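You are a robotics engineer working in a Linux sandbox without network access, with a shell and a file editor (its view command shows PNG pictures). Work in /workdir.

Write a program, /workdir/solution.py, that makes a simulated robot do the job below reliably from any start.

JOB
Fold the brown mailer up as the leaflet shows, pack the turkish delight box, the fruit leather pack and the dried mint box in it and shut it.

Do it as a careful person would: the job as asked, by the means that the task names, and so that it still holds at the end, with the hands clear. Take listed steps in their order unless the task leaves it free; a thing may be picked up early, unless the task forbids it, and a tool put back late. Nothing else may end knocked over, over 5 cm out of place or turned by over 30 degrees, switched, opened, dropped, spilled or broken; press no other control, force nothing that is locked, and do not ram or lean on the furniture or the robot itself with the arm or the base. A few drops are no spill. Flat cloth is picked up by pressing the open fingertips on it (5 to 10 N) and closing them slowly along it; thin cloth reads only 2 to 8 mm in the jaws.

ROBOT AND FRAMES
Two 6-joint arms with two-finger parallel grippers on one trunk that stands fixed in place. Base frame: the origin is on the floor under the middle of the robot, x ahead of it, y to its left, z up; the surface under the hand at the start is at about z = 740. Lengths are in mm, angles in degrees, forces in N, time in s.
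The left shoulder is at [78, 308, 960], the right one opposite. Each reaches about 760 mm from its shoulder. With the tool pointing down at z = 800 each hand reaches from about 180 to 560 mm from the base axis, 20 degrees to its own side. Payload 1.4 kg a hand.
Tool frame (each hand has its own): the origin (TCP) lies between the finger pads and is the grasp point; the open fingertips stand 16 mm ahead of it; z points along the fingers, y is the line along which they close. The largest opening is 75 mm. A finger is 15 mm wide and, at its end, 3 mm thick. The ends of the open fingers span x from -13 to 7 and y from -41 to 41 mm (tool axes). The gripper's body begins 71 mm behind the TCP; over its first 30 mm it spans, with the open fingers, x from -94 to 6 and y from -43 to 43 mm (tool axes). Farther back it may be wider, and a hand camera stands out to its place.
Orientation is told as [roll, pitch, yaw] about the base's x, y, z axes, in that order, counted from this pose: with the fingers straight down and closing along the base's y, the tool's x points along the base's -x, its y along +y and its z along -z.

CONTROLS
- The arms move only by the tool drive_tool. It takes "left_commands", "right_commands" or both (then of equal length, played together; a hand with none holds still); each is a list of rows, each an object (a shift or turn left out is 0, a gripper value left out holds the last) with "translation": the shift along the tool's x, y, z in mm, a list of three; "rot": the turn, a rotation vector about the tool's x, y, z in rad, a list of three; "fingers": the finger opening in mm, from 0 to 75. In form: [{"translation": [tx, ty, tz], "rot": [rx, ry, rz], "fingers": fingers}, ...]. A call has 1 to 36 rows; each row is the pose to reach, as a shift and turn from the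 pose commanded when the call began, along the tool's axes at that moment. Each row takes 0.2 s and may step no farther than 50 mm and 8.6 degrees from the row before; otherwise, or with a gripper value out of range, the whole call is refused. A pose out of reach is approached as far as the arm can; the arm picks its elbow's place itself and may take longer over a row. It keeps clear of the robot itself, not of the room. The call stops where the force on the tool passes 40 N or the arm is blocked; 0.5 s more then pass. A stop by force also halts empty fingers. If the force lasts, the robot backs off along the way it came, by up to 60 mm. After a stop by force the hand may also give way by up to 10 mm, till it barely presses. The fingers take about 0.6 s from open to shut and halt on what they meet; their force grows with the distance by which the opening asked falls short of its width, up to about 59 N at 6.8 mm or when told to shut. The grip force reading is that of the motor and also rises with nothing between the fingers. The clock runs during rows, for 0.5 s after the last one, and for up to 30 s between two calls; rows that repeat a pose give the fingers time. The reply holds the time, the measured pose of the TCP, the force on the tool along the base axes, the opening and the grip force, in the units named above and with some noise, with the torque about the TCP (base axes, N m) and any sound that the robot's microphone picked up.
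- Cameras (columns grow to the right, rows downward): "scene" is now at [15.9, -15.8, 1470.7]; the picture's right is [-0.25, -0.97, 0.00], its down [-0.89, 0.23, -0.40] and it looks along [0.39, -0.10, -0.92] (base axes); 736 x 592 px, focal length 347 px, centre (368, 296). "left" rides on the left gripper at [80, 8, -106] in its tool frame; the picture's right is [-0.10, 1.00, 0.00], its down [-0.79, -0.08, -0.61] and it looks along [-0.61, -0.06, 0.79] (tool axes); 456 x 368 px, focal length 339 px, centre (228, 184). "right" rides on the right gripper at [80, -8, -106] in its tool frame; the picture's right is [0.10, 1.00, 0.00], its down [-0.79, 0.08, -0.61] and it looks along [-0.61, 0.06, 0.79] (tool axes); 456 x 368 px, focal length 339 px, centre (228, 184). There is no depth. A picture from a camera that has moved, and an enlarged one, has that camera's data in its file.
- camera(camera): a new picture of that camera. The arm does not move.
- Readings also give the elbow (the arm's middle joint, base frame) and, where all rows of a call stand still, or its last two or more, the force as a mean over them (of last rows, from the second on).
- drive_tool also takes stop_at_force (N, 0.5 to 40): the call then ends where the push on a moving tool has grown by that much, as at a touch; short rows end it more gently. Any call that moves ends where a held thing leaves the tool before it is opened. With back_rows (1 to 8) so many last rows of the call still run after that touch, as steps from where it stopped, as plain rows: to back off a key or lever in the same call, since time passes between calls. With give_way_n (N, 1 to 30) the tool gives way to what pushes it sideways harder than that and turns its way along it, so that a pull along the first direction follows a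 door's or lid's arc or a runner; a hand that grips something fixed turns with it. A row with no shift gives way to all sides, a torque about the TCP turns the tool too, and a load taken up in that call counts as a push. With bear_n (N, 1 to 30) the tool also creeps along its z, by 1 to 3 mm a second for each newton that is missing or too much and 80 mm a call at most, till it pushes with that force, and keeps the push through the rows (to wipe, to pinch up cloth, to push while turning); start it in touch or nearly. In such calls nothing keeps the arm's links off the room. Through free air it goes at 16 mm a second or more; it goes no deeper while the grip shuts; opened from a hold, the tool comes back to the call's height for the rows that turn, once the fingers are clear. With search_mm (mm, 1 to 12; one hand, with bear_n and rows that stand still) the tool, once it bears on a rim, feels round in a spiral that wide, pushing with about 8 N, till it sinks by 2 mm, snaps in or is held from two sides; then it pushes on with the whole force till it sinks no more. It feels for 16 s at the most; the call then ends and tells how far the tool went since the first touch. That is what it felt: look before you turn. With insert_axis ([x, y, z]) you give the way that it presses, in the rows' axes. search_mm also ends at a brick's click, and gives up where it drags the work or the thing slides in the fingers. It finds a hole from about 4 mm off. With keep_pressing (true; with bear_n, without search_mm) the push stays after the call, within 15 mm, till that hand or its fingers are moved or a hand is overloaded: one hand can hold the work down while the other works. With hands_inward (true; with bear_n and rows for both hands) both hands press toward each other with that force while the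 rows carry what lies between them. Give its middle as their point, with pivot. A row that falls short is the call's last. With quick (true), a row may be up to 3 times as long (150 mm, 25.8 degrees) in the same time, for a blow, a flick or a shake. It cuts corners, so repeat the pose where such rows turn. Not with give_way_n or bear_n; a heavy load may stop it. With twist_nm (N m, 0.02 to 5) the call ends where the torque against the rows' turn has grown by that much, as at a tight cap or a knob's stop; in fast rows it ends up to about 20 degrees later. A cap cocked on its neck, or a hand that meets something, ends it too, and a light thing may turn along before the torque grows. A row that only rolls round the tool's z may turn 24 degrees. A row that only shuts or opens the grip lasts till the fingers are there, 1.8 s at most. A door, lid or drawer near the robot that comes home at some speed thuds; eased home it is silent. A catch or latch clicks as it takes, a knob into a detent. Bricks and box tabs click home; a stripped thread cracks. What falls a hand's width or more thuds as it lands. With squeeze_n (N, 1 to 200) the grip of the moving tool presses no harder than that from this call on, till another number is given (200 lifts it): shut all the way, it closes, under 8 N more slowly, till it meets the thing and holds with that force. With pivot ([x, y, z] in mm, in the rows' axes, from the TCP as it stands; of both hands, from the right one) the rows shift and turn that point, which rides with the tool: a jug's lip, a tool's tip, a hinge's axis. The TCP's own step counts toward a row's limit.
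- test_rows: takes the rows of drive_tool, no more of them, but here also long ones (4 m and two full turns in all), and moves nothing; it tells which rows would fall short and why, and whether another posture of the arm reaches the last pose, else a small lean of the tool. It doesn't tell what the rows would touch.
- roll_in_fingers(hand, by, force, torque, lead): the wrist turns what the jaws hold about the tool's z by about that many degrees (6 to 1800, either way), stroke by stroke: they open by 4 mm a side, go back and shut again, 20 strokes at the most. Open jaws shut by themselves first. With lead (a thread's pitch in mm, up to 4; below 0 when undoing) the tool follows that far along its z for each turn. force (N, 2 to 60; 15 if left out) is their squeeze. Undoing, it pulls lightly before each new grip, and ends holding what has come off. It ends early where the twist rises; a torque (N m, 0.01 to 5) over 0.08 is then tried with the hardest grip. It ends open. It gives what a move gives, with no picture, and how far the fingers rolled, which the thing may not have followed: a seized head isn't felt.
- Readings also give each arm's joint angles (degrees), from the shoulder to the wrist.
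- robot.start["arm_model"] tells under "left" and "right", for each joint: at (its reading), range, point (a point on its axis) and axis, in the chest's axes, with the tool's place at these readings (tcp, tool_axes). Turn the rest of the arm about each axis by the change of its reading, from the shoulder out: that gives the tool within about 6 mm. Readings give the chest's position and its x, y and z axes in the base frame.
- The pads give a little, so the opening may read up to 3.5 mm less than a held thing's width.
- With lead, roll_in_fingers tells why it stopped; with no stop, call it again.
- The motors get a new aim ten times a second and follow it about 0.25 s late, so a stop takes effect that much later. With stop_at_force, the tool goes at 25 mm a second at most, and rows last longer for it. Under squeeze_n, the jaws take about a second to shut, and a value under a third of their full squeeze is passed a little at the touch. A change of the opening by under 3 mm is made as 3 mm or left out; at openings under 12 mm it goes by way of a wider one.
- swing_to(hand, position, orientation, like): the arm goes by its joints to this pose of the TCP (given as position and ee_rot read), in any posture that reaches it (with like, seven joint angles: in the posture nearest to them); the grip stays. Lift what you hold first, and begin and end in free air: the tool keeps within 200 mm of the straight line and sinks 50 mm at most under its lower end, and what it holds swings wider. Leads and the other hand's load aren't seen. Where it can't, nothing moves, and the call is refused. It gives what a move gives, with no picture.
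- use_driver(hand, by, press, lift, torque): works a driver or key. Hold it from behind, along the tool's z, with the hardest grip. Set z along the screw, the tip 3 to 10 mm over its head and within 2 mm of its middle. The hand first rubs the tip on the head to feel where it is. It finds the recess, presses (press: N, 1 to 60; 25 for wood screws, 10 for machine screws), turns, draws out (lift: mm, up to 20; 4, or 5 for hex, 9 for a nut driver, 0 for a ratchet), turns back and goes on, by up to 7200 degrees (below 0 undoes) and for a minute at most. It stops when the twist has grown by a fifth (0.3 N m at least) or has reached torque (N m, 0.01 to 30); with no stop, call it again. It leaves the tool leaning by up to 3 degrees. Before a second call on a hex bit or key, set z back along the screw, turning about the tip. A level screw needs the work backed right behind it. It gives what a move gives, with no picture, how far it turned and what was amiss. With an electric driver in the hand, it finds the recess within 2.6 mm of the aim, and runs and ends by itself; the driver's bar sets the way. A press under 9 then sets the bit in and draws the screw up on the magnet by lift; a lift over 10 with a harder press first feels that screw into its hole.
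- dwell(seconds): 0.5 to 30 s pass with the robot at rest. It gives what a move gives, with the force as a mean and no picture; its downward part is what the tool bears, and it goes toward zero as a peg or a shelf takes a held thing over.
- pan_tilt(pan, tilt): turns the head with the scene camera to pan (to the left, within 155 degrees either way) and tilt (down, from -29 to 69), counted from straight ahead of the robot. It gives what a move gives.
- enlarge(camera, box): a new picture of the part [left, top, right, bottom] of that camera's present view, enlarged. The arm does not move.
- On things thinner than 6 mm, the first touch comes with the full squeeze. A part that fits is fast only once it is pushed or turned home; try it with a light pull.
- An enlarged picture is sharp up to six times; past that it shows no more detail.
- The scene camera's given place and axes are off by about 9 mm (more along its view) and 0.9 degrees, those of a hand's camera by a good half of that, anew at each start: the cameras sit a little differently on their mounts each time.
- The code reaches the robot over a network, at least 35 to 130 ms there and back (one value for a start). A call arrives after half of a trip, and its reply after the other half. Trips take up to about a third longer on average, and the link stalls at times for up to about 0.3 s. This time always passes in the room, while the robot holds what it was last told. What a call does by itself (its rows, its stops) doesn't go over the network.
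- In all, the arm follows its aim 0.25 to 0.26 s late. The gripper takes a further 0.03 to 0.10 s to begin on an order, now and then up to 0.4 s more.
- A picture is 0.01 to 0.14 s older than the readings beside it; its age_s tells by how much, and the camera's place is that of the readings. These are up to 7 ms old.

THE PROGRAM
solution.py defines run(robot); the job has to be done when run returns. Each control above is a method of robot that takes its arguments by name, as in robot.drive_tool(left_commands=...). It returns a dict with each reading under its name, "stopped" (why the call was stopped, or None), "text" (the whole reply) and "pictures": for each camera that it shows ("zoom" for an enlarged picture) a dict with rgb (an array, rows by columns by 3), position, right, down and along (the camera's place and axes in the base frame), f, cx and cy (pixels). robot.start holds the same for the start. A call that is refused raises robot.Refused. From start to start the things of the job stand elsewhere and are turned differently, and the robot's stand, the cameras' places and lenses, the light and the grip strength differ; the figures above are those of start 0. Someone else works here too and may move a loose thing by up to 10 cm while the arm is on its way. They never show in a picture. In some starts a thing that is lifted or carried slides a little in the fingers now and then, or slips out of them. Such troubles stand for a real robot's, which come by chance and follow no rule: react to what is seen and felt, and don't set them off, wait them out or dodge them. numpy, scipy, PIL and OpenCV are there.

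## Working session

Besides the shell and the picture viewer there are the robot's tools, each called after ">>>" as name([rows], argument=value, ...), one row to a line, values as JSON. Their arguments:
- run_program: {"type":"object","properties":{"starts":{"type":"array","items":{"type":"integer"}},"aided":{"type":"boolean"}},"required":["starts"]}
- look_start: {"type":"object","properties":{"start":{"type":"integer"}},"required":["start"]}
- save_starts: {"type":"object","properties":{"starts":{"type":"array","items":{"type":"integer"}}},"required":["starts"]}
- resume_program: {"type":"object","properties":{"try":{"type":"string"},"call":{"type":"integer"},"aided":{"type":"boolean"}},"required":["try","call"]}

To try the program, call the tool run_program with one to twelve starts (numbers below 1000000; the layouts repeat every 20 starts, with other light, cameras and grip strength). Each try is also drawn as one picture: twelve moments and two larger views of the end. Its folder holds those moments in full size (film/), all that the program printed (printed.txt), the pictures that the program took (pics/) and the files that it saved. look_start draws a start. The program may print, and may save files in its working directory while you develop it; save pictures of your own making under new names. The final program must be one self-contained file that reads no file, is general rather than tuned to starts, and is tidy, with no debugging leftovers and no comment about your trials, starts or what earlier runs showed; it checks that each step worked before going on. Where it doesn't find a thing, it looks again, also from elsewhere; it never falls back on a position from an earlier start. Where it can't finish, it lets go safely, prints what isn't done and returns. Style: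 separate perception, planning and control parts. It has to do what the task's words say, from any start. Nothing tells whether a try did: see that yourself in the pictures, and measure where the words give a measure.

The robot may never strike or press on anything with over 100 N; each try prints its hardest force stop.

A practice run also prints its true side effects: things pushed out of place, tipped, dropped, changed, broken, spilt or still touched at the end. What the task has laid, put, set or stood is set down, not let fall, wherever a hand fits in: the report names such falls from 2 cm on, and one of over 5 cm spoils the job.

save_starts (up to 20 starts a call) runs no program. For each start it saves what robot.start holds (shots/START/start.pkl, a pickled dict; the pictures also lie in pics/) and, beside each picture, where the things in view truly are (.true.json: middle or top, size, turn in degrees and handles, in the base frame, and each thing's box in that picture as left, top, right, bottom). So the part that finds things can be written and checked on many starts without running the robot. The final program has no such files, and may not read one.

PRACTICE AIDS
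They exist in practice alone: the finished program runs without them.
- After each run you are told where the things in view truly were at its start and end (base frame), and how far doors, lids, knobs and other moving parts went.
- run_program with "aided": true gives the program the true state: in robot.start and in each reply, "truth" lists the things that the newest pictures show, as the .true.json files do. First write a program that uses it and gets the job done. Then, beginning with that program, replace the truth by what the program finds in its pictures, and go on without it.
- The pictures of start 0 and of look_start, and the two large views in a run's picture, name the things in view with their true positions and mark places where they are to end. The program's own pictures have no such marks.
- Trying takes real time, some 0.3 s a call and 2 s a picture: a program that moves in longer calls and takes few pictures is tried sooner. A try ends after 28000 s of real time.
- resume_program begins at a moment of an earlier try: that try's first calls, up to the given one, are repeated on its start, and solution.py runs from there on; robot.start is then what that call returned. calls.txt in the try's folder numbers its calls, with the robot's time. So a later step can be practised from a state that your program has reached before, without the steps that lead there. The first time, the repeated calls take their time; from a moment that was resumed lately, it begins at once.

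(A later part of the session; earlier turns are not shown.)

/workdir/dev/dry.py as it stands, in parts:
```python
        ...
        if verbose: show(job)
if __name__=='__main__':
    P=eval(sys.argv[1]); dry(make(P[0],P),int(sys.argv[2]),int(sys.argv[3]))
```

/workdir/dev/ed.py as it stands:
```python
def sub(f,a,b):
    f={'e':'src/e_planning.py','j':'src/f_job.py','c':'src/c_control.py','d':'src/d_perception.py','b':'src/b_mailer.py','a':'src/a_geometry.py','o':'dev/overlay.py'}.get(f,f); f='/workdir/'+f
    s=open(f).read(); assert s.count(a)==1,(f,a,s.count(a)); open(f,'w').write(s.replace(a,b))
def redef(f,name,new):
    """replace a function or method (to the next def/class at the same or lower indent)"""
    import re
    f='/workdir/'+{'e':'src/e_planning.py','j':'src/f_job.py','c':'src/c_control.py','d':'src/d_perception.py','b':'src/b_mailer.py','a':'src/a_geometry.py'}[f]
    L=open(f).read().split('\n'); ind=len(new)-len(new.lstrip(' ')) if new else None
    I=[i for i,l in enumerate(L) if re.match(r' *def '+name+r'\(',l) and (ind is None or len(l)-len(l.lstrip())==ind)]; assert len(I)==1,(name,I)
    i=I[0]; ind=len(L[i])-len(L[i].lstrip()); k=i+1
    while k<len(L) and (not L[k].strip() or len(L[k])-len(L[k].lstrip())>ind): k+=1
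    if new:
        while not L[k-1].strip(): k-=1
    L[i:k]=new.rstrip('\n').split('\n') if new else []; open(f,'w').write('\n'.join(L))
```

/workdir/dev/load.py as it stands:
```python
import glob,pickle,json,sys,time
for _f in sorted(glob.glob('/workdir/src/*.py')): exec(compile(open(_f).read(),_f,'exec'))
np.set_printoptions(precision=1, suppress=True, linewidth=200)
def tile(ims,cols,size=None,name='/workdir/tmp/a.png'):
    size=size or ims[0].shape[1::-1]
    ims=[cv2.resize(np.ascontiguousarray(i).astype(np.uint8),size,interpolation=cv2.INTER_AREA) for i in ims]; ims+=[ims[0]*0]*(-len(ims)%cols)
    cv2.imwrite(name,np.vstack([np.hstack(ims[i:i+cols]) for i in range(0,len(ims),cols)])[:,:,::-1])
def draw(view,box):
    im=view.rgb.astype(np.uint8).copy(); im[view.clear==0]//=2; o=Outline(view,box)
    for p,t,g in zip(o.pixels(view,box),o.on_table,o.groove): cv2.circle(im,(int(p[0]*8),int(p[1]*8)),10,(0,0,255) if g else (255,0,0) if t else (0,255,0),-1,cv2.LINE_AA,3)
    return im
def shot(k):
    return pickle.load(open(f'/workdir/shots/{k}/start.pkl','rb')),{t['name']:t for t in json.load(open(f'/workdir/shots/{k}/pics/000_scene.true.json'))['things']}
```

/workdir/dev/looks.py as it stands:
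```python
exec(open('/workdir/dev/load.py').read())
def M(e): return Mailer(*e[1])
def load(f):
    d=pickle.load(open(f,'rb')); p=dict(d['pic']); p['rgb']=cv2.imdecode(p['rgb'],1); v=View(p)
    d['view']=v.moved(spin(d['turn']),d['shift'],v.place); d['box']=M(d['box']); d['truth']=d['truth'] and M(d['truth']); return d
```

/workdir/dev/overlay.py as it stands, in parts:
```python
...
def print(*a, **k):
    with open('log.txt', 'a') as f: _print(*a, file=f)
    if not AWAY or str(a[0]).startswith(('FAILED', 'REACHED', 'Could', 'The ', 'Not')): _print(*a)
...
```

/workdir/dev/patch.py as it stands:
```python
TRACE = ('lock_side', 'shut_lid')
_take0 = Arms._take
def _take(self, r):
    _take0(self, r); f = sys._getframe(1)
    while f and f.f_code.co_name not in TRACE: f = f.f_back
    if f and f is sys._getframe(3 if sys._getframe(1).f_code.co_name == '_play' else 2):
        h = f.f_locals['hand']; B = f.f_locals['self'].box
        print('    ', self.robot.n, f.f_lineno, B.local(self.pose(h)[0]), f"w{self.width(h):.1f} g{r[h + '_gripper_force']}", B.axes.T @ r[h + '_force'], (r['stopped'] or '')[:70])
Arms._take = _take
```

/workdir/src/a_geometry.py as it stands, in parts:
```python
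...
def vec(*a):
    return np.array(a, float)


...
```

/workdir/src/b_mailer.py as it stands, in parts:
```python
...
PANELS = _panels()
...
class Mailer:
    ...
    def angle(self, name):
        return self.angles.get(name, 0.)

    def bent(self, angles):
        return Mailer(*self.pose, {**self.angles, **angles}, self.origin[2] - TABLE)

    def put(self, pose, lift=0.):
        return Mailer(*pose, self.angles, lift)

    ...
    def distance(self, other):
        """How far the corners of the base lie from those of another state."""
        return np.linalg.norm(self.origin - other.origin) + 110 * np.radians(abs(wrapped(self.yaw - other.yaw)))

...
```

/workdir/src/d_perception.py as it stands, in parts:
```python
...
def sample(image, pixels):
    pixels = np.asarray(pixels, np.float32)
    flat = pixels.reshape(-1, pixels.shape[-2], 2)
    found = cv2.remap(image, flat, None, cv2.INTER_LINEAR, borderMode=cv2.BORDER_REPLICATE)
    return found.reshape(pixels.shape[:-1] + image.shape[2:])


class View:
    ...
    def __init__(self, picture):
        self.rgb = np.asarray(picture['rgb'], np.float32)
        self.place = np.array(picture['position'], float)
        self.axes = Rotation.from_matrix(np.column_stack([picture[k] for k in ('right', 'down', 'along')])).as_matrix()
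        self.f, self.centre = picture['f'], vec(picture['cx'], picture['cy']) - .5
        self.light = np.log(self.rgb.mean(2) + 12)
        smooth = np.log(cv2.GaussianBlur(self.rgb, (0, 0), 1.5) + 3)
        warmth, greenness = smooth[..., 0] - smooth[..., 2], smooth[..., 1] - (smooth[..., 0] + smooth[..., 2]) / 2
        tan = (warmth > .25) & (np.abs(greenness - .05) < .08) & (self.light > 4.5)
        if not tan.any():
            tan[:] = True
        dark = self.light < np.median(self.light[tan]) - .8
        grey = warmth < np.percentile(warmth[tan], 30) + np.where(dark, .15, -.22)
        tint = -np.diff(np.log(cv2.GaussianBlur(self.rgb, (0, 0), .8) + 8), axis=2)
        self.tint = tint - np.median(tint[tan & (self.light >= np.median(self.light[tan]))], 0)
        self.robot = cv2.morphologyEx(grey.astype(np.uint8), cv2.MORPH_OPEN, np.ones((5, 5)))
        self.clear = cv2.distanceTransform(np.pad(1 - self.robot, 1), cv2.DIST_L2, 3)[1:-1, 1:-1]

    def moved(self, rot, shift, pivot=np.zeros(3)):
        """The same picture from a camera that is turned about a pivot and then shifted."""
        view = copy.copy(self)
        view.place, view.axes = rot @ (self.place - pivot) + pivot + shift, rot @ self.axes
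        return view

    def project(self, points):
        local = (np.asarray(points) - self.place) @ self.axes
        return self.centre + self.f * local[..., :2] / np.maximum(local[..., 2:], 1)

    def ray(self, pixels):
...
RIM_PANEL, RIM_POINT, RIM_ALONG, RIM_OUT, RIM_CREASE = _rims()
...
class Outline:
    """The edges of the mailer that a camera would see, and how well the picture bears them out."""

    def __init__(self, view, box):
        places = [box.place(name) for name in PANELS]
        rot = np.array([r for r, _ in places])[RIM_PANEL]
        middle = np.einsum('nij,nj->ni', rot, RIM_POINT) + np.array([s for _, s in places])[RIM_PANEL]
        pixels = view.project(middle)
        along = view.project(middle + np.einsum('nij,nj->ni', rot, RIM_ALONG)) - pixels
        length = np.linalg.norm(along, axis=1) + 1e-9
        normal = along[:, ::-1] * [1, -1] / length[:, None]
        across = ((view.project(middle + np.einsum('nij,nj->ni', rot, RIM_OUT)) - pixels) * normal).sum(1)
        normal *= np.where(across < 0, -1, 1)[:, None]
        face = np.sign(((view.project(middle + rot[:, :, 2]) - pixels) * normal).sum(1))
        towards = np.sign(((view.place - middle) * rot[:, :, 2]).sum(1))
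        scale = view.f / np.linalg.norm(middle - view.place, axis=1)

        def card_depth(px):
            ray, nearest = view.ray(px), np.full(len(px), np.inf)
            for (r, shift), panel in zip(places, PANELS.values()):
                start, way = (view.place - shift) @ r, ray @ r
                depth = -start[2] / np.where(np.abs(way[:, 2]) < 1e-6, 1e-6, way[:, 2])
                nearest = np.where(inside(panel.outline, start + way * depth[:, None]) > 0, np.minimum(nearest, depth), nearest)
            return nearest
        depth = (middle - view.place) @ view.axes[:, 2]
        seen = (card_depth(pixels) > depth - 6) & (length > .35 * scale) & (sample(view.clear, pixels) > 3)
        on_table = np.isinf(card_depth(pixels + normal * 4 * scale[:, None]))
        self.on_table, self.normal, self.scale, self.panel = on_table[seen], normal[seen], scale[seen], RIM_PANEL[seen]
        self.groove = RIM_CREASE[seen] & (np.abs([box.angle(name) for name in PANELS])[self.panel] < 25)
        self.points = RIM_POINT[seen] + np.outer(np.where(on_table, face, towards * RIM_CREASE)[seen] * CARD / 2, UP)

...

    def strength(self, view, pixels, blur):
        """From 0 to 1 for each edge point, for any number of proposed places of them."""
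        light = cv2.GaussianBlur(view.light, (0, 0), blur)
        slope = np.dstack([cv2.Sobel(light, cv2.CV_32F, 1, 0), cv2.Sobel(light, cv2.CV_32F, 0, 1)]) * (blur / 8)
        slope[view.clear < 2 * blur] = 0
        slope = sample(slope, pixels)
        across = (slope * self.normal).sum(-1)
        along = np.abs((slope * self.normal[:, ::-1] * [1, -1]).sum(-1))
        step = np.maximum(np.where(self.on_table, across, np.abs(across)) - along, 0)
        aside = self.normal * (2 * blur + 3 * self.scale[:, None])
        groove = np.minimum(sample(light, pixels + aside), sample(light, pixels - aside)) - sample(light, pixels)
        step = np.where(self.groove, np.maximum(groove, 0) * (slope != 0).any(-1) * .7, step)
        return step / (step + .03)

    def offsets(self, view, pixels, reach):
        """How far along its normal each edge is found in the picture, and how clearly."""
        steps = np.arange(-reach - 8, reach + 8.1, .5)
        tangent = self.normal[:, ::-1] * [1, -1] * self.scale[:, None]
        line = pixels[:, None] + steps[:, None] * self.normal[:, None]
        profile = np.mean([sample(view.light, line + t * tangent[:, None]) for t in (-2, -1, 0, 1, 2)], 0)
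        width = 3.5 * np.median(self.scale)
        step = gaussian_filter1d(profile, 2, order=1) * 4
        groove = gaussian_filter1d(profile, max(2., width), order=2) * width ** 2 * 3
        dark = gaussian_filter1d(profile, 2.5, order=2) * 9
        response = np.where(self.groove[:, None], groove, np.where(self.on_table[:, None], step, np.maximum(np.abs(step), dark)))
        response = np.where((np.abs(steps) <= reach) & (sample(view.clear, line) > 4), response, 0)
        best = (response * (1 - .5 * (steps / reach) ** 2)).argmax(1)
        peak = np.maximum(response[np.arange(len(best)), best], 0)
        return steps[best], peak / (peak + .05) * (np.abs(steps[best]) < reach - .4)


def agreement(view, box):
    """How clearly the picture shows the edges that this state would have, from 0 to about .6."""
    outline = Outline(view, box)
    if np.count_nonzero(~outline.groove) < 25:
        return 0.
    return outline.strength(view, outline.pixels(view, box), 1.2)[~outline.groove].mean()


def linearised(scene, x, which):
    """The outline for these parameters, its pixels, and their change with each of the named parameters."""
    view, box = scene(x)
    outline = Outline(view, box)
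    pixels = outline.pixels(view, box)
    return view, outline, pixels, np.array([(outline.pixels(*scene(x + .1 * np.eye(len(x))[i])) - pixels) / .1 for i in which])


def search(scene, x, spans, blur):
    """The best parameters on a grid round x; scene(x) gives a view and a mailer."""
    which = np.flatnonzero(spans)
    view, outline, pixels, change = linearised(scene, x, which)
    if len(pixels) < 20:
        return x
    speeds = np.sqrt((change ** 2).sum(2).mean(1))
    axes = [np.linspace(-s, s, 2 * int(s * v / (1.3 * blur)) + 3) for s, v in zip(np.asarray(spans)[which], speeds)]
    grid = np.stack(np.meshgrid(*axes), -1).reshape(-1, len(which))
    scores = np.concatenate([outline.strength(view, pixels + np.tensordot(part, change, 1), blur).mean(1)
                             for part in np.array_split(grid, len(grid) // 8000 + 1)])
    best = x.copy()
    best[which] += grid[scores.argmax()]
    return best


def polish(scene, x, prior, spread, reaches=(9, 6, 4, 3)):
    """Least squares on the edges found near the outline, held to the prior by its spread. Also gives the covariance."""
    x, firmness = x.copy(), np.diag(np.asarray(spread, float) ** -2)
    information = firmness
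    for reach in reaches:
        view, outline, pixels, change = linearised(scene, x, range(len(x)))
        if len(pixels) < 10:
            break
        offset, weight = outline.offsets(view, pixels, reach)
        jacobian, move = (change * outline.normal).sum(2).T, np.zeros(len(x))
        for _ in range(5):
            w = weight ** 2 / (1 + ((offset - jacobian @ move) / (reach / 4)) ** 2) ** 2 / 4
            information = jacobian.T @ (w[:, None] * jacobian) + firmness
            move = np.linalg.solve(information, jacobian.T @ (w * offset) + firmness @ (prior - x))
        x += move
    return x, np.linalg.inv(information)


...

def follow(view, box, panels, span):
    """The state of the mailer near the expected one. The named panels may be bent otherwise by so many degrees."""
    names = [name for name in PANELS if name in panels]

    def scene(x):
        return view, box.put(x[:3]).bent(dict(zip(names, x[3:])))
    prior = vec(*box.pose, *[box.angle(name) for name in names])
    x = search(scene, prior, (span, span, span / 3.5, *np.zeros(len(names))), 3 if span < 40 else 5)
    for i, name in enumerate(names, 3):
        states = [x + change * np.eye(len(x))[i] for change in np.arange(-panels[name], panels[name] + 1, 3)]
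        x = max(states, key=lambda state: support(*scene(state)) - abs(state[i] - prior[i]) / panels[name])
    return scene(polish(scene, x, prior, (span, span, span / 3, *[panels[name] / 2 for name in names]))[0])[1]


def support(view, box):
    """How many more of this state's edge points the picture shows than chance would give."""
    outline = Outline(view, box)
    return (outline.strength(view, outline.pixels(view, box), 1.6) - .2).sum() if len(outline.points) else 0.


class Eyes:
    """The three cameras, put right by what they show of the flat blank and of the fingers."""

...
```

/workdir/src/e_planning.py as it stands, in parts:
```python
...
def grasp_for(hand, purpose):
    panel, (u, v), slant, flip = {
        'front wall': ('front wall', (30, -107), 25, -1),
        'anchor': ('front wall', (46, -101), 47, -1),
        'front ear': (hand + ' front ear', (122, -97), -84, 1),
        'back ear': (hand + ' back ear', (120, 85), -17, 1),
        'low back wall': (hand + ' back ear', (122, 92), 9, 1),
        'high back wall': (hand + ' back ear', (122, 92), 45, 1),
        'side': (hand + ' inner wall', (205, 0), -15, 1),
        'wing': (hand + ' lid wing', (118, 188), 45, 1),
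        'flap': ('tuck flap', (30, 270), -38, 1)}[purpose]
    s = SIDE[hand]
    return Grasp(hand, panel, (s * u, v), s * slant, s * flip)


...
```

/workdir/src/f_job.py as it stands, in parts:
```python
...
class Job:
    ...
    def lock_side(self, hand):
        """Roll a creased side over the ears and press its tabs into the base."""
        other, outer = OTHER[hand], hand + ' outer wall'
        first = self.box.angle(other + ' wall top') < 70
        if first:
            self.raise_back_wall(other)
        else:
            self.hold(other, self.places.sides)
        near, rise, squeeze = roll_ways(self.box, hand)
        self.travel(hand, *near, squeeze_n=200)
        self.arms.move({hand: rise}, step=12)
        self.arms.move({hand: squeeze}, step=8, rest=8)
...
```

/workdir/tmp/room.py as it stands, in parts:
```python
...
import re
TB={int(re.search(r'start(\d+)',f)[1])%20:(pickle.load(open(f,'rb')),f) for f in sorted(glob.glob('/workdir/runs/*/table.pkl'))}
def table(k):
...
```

```bash
cd /workdir; rm dev/patch.py; python3 - <<'E'
exec(open('/workdir/dev/ed.py').read())
sub('d','''        self.clear = cv2.distanceTransform(np.pad(1 - self.robot, 1), cv2.DIST_L2, 3)[1:-1, 1:-1]
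''','''        self.clear = cv2.distanceTransform(np.pad(1 - self.robot, 1), cv2.DIST_L2, 3)[1:-1, 1:-1]
        self._blurred = {}

    def blurred(self, blur):
        """The light and its slope, which is left out next to the robot."""
        if blur not in self._blurred:
            light = cv2.GaussianBlur(self.light, (0, 0), blur)
            slope = np.dstack([cv2.Sobel(light, cv2.CV_32F, 1, 0), cv2.Sobel(light, cv2.CV_32F, 0, 1)]) * (blur / 8)
            slope[self.clear < 2 * blur] = 0
            self._blurred[blur] = light, slope
        return self._blurred[blur]
''')
sub('d','''    def strength(self, view, pixels, blur):
        """From 0 to 1 for each edge point, for any number of proposed places of them."""
        light = cv2.GaussianBlur(view.light, (0, 0), blur)
        slope = np.dstack([cv2.Sobel(light, cv2.CV_32F, 1, 0), cv2.Sobel(light, cv2.CV_32F, 0, 1)]) * (blur / 8)
        slope[view.clear < 2 * blur] = 0
        slope = sample(slope, pixels)
''','''    def strength(self, view, pixels, blur, stretch=(0,)):
        """From 0 to 1 for each edge point, for any number of proposed places of them. A stretch evens out the flutes in a cut edge."""
        light, slope = view.blurred(blur)
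        slope = np.mean([sample(slope, pixels + t * self.tangent) for t in stretch], 0)
''')
sub('d','''        tangent = self.normal[:, ::-1] * [1, -1] * self.scale[:, None]
''','')
sub('d','line + t * tangent[:, None]','line + t * self.tangent[:, None]')
sub('d','''    """The edges of the mailer that a camera would see, and how well the picture bears them out."""

    def __init__(self, view, box):''','''    """The edges of the mailer that a camera would see, and how well the picture bears them out.

    Panels in doubt are left out, with all that hangs on them."""

    def __init__(self, view, box, doubt=()):
        left_out = []
        for name, panel in PANELS.items():
            left_out.append(name in doubt or bool(panel.parent) and left_out[list(PANELS).index(panel.parent)])''')
sub('d','''            for (r, shift), panel in zip(places, PANELS.values()):
''','''            for (r, shift), panel in itertools.compress(zip(places, PANELS.values()), np.logical_not(left_out)):
''')
sub('d','''(sample(view.clear, pixels) > 3)
''','''(sample(view.clear, pixels) > 3) & ~np.array(left_out)[RIM_PANEL]
''')
sub('d','''        self.groove = RIM_CREASE[seen]''','''        self.tangent = self.normal[:, ::-1] * [1, -1] * self.scale[:, None]
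        self.groove = RIM_CREASE[seen]''')
sub('d','''    def offsets(self, view, pixels, reach):''','''    def shares(self, pixels):
        """For each edge point, the share that it has of the picture's edge there: edges that coincide count once."""
        apart = (pixels[:, None] - pixels) / self.scale[:, None, None]
        across, along = (apart * self.normal[:, None]).sum(2), (apart * self.normal[:, None, ::-1] * [1, -1]).sum(2)
        return 1 / (np.clip(1 - np.abs(along) / 5, 0, 1) * np.clip(2 - np.abs(across) / 2.5, 0, 1) * (self.normal @ self.normal.T) ** 2).sum(1)

    def offsets(self, view, pixels, reach):''')
sub('d','''def linearised(scene, x, which):''','''def linearised(scene, x, which, doubt=()):''')
sub('d','''    outline = Outline(view, box)
    pixels = outline.pixels(view, box)
    return view, outline, pixels, np.array''','''    outline = Outline(view, box, doubt)
    pixels = outline.pixels(view, box)
    return view, outline, pixels, np.array''')
sub('d','def search(scene, x, spans, blur):','def search(scene, x, spans, blur, doubt=()):')
sub('d','linearised(scene, x, which)\n    if len(pixels) < 20','linearised(scene, x, which, doubt)\n    if len(pixels) < 20')
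redef('d','follow','''def follow(view, box, panels, span):
    """The state of the mailer near the expected one. The named panels may be bent otherwise by so many degrees."""
    names = [name for name in PANELS if name in panels]

    def scene(x):
        return view, box.put(x[:3]).bent(dict(zip(names, x[3:])))
    prior, ranges = vec(*box.pose, *[box.angle(name) for name in names]), vec(*[panels[name] for name in names])
    doubt = [name for name in names if panels[name] > 15]
    x = search(scene, prior, (span, span, span / 3.5, *0 * ranges), 3 if span < 40 else 5, doubt)
    states = [polish(scene, x, x, (span, span, span / 3, *0 * ranges + .01), (9, 5), doubt)[0]]
    for i, name in enumerate(names, 3):
        angles = np.arange(max(-24, prior[i] - panels[name]), min(120, prior[i] + panels[name]) + 1, 3)
        peaks = []
        for state in states:
            options = state + np.outer(angles - state[i], np.eye(len(x))[i])
            scores = np.array([support(*scene(option), set(doubt) & set(names[i - 2:])) - 2 * (((option - prior)[3:] / ranges) ** 2).sum()
                               for option in options])
            padded = np.pad(scores, 1, constant_values=-np.inf)
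            peaks += [(score, option) for score, option, peak in zip(scores, options, scores >= np.maximum(padded[:-2], padded[2:])) if peak]
        states = [option for _, option in sorted(peaks, key=lambda peak: -peak[0])[:3]]
    return scene(polish(scene, states[0], states[0], (span, span, span / 3, *np.minimum(ranges / 2, 6)), (6, 4, 3))[0])[1]
''')
redef('d','support','''def support(view, box, doubt=()):
    """How many more of this state's edge points the picture shows than chance would give."""
    outline = Outline(view, box, doubt)
    if not len(outline.points):
        return 0.
    pixels = outline.pixels(view, box)
    return (outline.strength(view, pixels, 1.6, (-2.4, 0, 2.4)) - .2) @ outline.shares(pixels)
''')
sub('d','def polish(scene, x, prior, spread, reaches=(9, 6, 4, 3)):','def polish(scene, x, prior, spread, reaches, doubt=()):')
sub('d','linearised(scene, x, range(len(x)))','linearised(scene, x, range(len(x)), doubt)')
E
cat > dev/evalv.py <<'E'
# evalv.py glob mode : mode 0 as recorded, 1 perturbed priors, 2 retry (full range)
exec(open('/workdir/dev/looks.py').read())
from multiprocessing import Pool
cv2.setNumThreads(1)
def short(n): return {'front wall': 'F', 'back wall': 'B', 'lid': 'lid', 'tuck flap': 'tuck'}.get(n) or ''.join(w[0] for w in n.split())
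mode=int(sys.argv[2])
def one(f):
    d=pickle.load(open(f,'rb'))
    if d['truth'] is None or d['tilt']>4 or len(d['panels'])>6 or (not d['panels'] and (len(sys.argv)<4 or not any(d['box'][1][3].values()))): return
    d=load(f); T,box,P=d['truth'],d['box'],dict(d['panels']); rng=np.random.default_rng(int(f[-8:-4]))
    fresh=[n for n in P if n in d['fresh']]
    if box.distance(T)>25: box=box.put(T.pose)
    span=20
    if mode==1: box=box.put(T.pose+rng.uniform(-1,1,3)*(10,10,3)).bent({n:T.angle(n)+rng.uniform(-.7,.7)*P[n] for n in fresh})
    if mode==2: span=110; box=box.put(T.pose+rng.uniform(-1,1,3)*(60,60,12)).bent({n:rng.uniform(0,90) for n in fresh}); P={n:120 if n in fresh else P[n] for n in P}
    t=time.process_time(); F=follow(d['view'],box,P,span); t=time.process_time()-t
    tr={n:T.angle(n)+(T.angle('back wall')-box.angle('back wall') if n=='lid' and 'back wall' not in P and 'back wall' in d['fresh'] else T.angle(n.replace('inner wall','wall top'))-box.angle(n.replace('inner wall','wall top')) if 'inner' in n else 0) for n in fresh}
    return f[-32:].split('runs/')[-1].replace('_start','/').replace('look','').replace('.pkl',''),d['tag'].split(':')[0],F.pose-T.pose,{n:(tr[n],F.angle(n)-tr[n]) for n in fresh},agreement(d['view'],F),t
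if __name__=='__main__':
    R=[r for r in Pool(2).map(one,sorted(f for g in sys.argv[1].split() for f in glob.glob('/workdir/runs/'+g+'/look*.pkl')),1) if r]
    E={}
    for f,tag,e,a,g,t in R:
        for n,(v,x) in a.items(): E.setdefault(short(n).lstrip('lr') if n!='lid' else n,[]).append(x)
        if np.abs(e).max()>3.5 or any(abs(x)>6 for _,x in a.values()) or g<.25: print(f,tag,e,*[f'{short(n)}={v:.0f}{x:+.0f}' for n,(v,x) in a.items()],f'{g:.2f}')
    print(len(R),'pose rms',np.sqrt(np.mean([r[2]**2 for r in R],0)),'agree',np.percentile([r[4] for r in R],[0,5,50]).round(2).tolist(),'t',round(max(r[5] for r in R),1),*[f'{n}:{np.median(x):+.1f}±{np.median(np.abs(x-np.median(x)))*1.5:.1f}({len(x)})' for n,x in E.items()])
E
time python3 dev/evalv.py "097*" 0
```

```text
097/0/0248 fold_front_wall [-0.4  1.  -0.3] F=87-21 lfe=-10+7 rfe=-10+6 0.51
097/0/0317 crease_side [ 0.4  0.9 -0.7] row=49-8 riw=24+15 0.42
097/0/0358 crease_side [-0.1  0.5  0. ] row=51-8 riw=29+14 0.44
097/0/0414 crease_side [ 2.6  0.8 -0.4] liw=29+19 0.43
097/0/0427 lock_side [-0.3  3.8 -0.9] lid=-2+0 0.58
097/0/0541 fold_wing [-4.7  1.2 -0.5] rlw=69-1 0.59
097/19/0205 fold_front_wall [-1.8  1.  -0.4] F=86-18 lfe=-7+0 rfe=-7+0 0.50
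097/19/0274 crease_side [-1.4  0.8 -0.3] row=49-9 riw=25+16 0.36
097/5/0224 fold_front_wall [-0.3 -0.5  0.5] F=88-24 lfe=-13+13 rfe=-13+2 0.50
097/5/0291 crease_side [-0.2 -0.7 -0.1] row=49-10 riw=32+17 0.42
097/5/0327 lock_side [-2.5 -0.3 -0.1] row=52+49 0.34
097/5/0359 lock_side [-1.3 -0.4  0.1] row=90-8 0.52
097/5/0377 crease_side [ 1.6 -1.4  0.2] liw=30+11 0.51
097/5/0391 lock_side [-0.2 -9.8 -0. ] lid=-5-1 0.31
097/5/0551 unhold [-4.7 -0.4  0. ] 0.57
097/5/0552 shut_lid [-4.7 -0.9  0.2] 0.59
097/5/0571 shut_lid [-4.8  0.2  0.7] 0.39
097/7/0204 fold_front_wall [-0.4 -0.  -0.4] F=87-23 lfe=-9+3 rfe=-9+1 0.54
097/7/0273 crease_side [ 0.3  0.  -0.3] row=49-8 riw=29+15 0.42
71 pose rms [1.4 1.6 0.5] agree [0.31, 0.39, 0.5] t 6.4 F:-0.8±0.4(11) fe:+1.6±1.7(18) ow:-8.1±1.2(8) iw:+15.2±1.9(7) lid:+1.4±0.3(20) w:+2.4±0.3(4)
real	0m59.460s
user	1m55.965s
sys	0m1.817s
```

```bash
cd /workdir; cat > tmp/ov.py <<'E'
exec(open('/workdir/dev/looks.py').read())
ims=[]
for f,at,half in eval(sys.argv[1]):
    d=load('/workdir/runs/'+f+'.pkl'); v=d['view']; F=follow(v,d['box'],d['panels'],20); T=F.bent({n:d['truth'].angle(n) for n in d['fresh'] if n in PANELS})
    c=v.project(F.at(*at)).astype(int); print(f,support(v,F),support(v,T))
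    for b in (F,T):
        im=cv2.resize(v.rgb.astype(np.uint8),None,fx=3,fy=3,interpolation=cv2.INTER_CUBIC); o=Outline(v,b); px=o.pixels(v,b); s=o.strength(v,px,1.6,(-2.4,0,2.4))
        for p,x,t in zip(px,s,o.on_table): cv2.circle(im,tuple(np.round(p*3+1).astype(int)),3,(255*float(x<.3),255*float(x>=.3),255*float(t)),-1)
        ims.append(im[max(0,3*(c[1]-half[1])):3*(c[1]+half[1]),max(0,3*(c[0]-half[0])):3*(c[0]+half[0])])
tile(ims,2,(720,480))
E
python3 tmp/ov.py "[('097_start0/look0248',(70,-50,30),(120,80)),('097_start0/look0317',(150,0,60),(150,100))]"
```

```text
097_start0/look0248 185.7279578366949 173.45690387280055
097_start0/look0317 133.4037653355796 133.75078900142114
```

View /workdir/tmp/a.png

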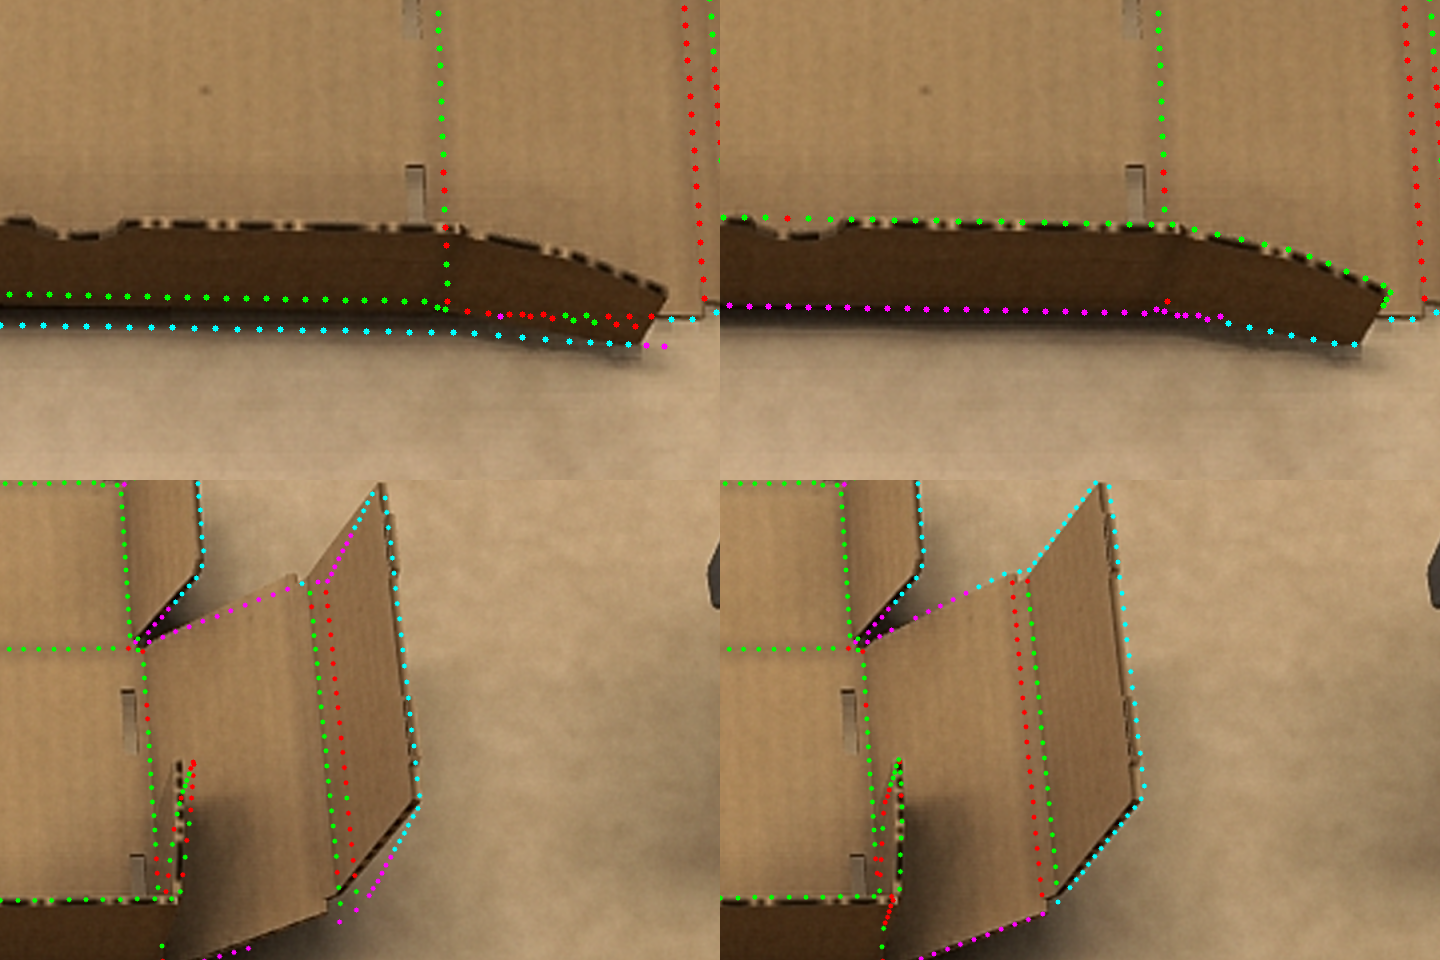

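```bash
cd /workdir; python3 - <<'E'
exec(open('/workdir/dev/ed.py').read())
sub('d','''            slope = np.dstack([cv2.Sobel(light, cv2.CV_32F, 1, 0), cv2.Sobel(light, cv2.CV_32F, 0, 1)]) * (blur / 8)
            slope[self.clear < 2 * blur] = 0
''','''            sharp = light - cv2.GaussianBlur(self.light, (0, 0), 2.5 * blur)
            slope = np.dstack([cv2.Sobel(sharp, cv2.CV_32F, 1, 0), cv2.Sobel(sharp, cv2.CV_32F, 0, 1)]) * (blur / 5)
            slope[self.clear < 2 * blur] = 0
''')
sub('d','''        """The light and its slope, which is left out next to the robot."""''','''        """The light and its slope, in which the soft borders of shadows count little and the robot not at all."""''')
sub('d','''        self.on_table, self.normal, self.scale, self.panel = on_table[seen], normal[seen], scale[seen], RIM_PANEL[seen]
''','''        self.on_table, self.normal, self.scale, self.panel = (on_table & (rot[:, 2, 2] > .95))[seen], normal[seen], scale[seen], RIM_PANEL[seen]
''')
E
python3 dev/evalv.py "097*" 0
```

```text
097/0/0394 lock_side [-0.5  1.4 -1. ] row=90+7 0.53
097/0/0414 crease_side [ 2.6  0.9 -0.4] liw=29+19 0.51
097/0/0427 lock_side [ 0.3  4.9 -0.5] lid=-2+1 0.53
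097/19/0205 fold_front_wall [-1.3  1.  -0.4] F=86-0 lfe=-7-8 rfe=-7-0 0.43
097/19/0274 crease_side [-1.4  0.9 -0.3] row=49-9 riw=25+16 0.41
097/5/0327 lock_side [ 0.2 -0.6  0.7] row=52+42 0.43
097/5/0377 crease_side [ 2.6 -1.2  0.5] liw=30+13 0.53
097/5/0391 lock_side [ -0.3 -12.2  -0.3] lid=-5-1 0.41
097/5/0535 fold_flap [-0.5 -1.   0.2] lid=1+8 0.53
097/5/0551 unhold [-4.7 -0.4  0. ] 0.55
097/5/0552 shut_lid [-4.7 -0.8  0.1] 0.57
71 pose rms [1.1 1.9 0.5] agree [0.41, 0.41, 0.52] t 6.7 F:-0.7±0.2(11) fe:+0.3±1.7(18) ow:+0.0±2.4(8) iw:+1.8±2.2(7) lid:+1.5±0.5(20) w:-1.4±4.9(4)
```

```bash
cd /workdir; ls; wc -l src/*; cat mk.sh; ls runs | tail -8
```

```text
__pycache__
dev
mk.sh
pics
runs
shots
solution.py
src
start0
tmp
z.sh
   85 src/a_geometry.py
  101 src/b_mailer.py
  235 src/c_control.py
  499 src/d_perception.py
  294 src/e_planning.py
  618 src/f_job.py
 1832 total
#!/bin/bash
# mk.sh                                   : the final program
# mk.sh first last trust retry [try[:first[:last]] ...] : with the development overlay; resumes from those tries' states
cd /workdir; cat src/*.py > solution.py
if [ -n "$1" ]; then
 cat dev/overlay.py >> solution.py; echo "FIRST, LAST, TRUST, RETRY, AWAY = $1, $2, '$3', $4, ${AWAY:-0}" >> solution.py
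 echo "STATES = {}" >> solution.py
 for a in "${@:5}"; do IFS=: read t f l <<< "$a"; f=${f:-$1}; l=${l:-$2}
  s=$(ls runs/$t/state${f}_*.txt | head -1); n=${s##*_}; n=${n%.txt}
  tm=$(python3 -c "
import re,sys
for x in open('runs/$t/calls.txt'):
    m=re.findall(r'[\d.]+',x)
    if m and m[0]=='$n': print([y for y in m[1:] if '.' in y][0].rstrip('.')); break")
  echo "STATES[$tm] = $f, $l, b'$(cat $s)'" >> solution.py; echo "resume runs/$t call $n (t=$tm)"; done
 [ -f dev/patch.py ] && cat dev/patch.py >> solution.py
fi
python3 -m py_compile solution.py
097_start5
097_start7
098_start0
099_start7
100_start0
101_start0
102_start7
103_start0
```

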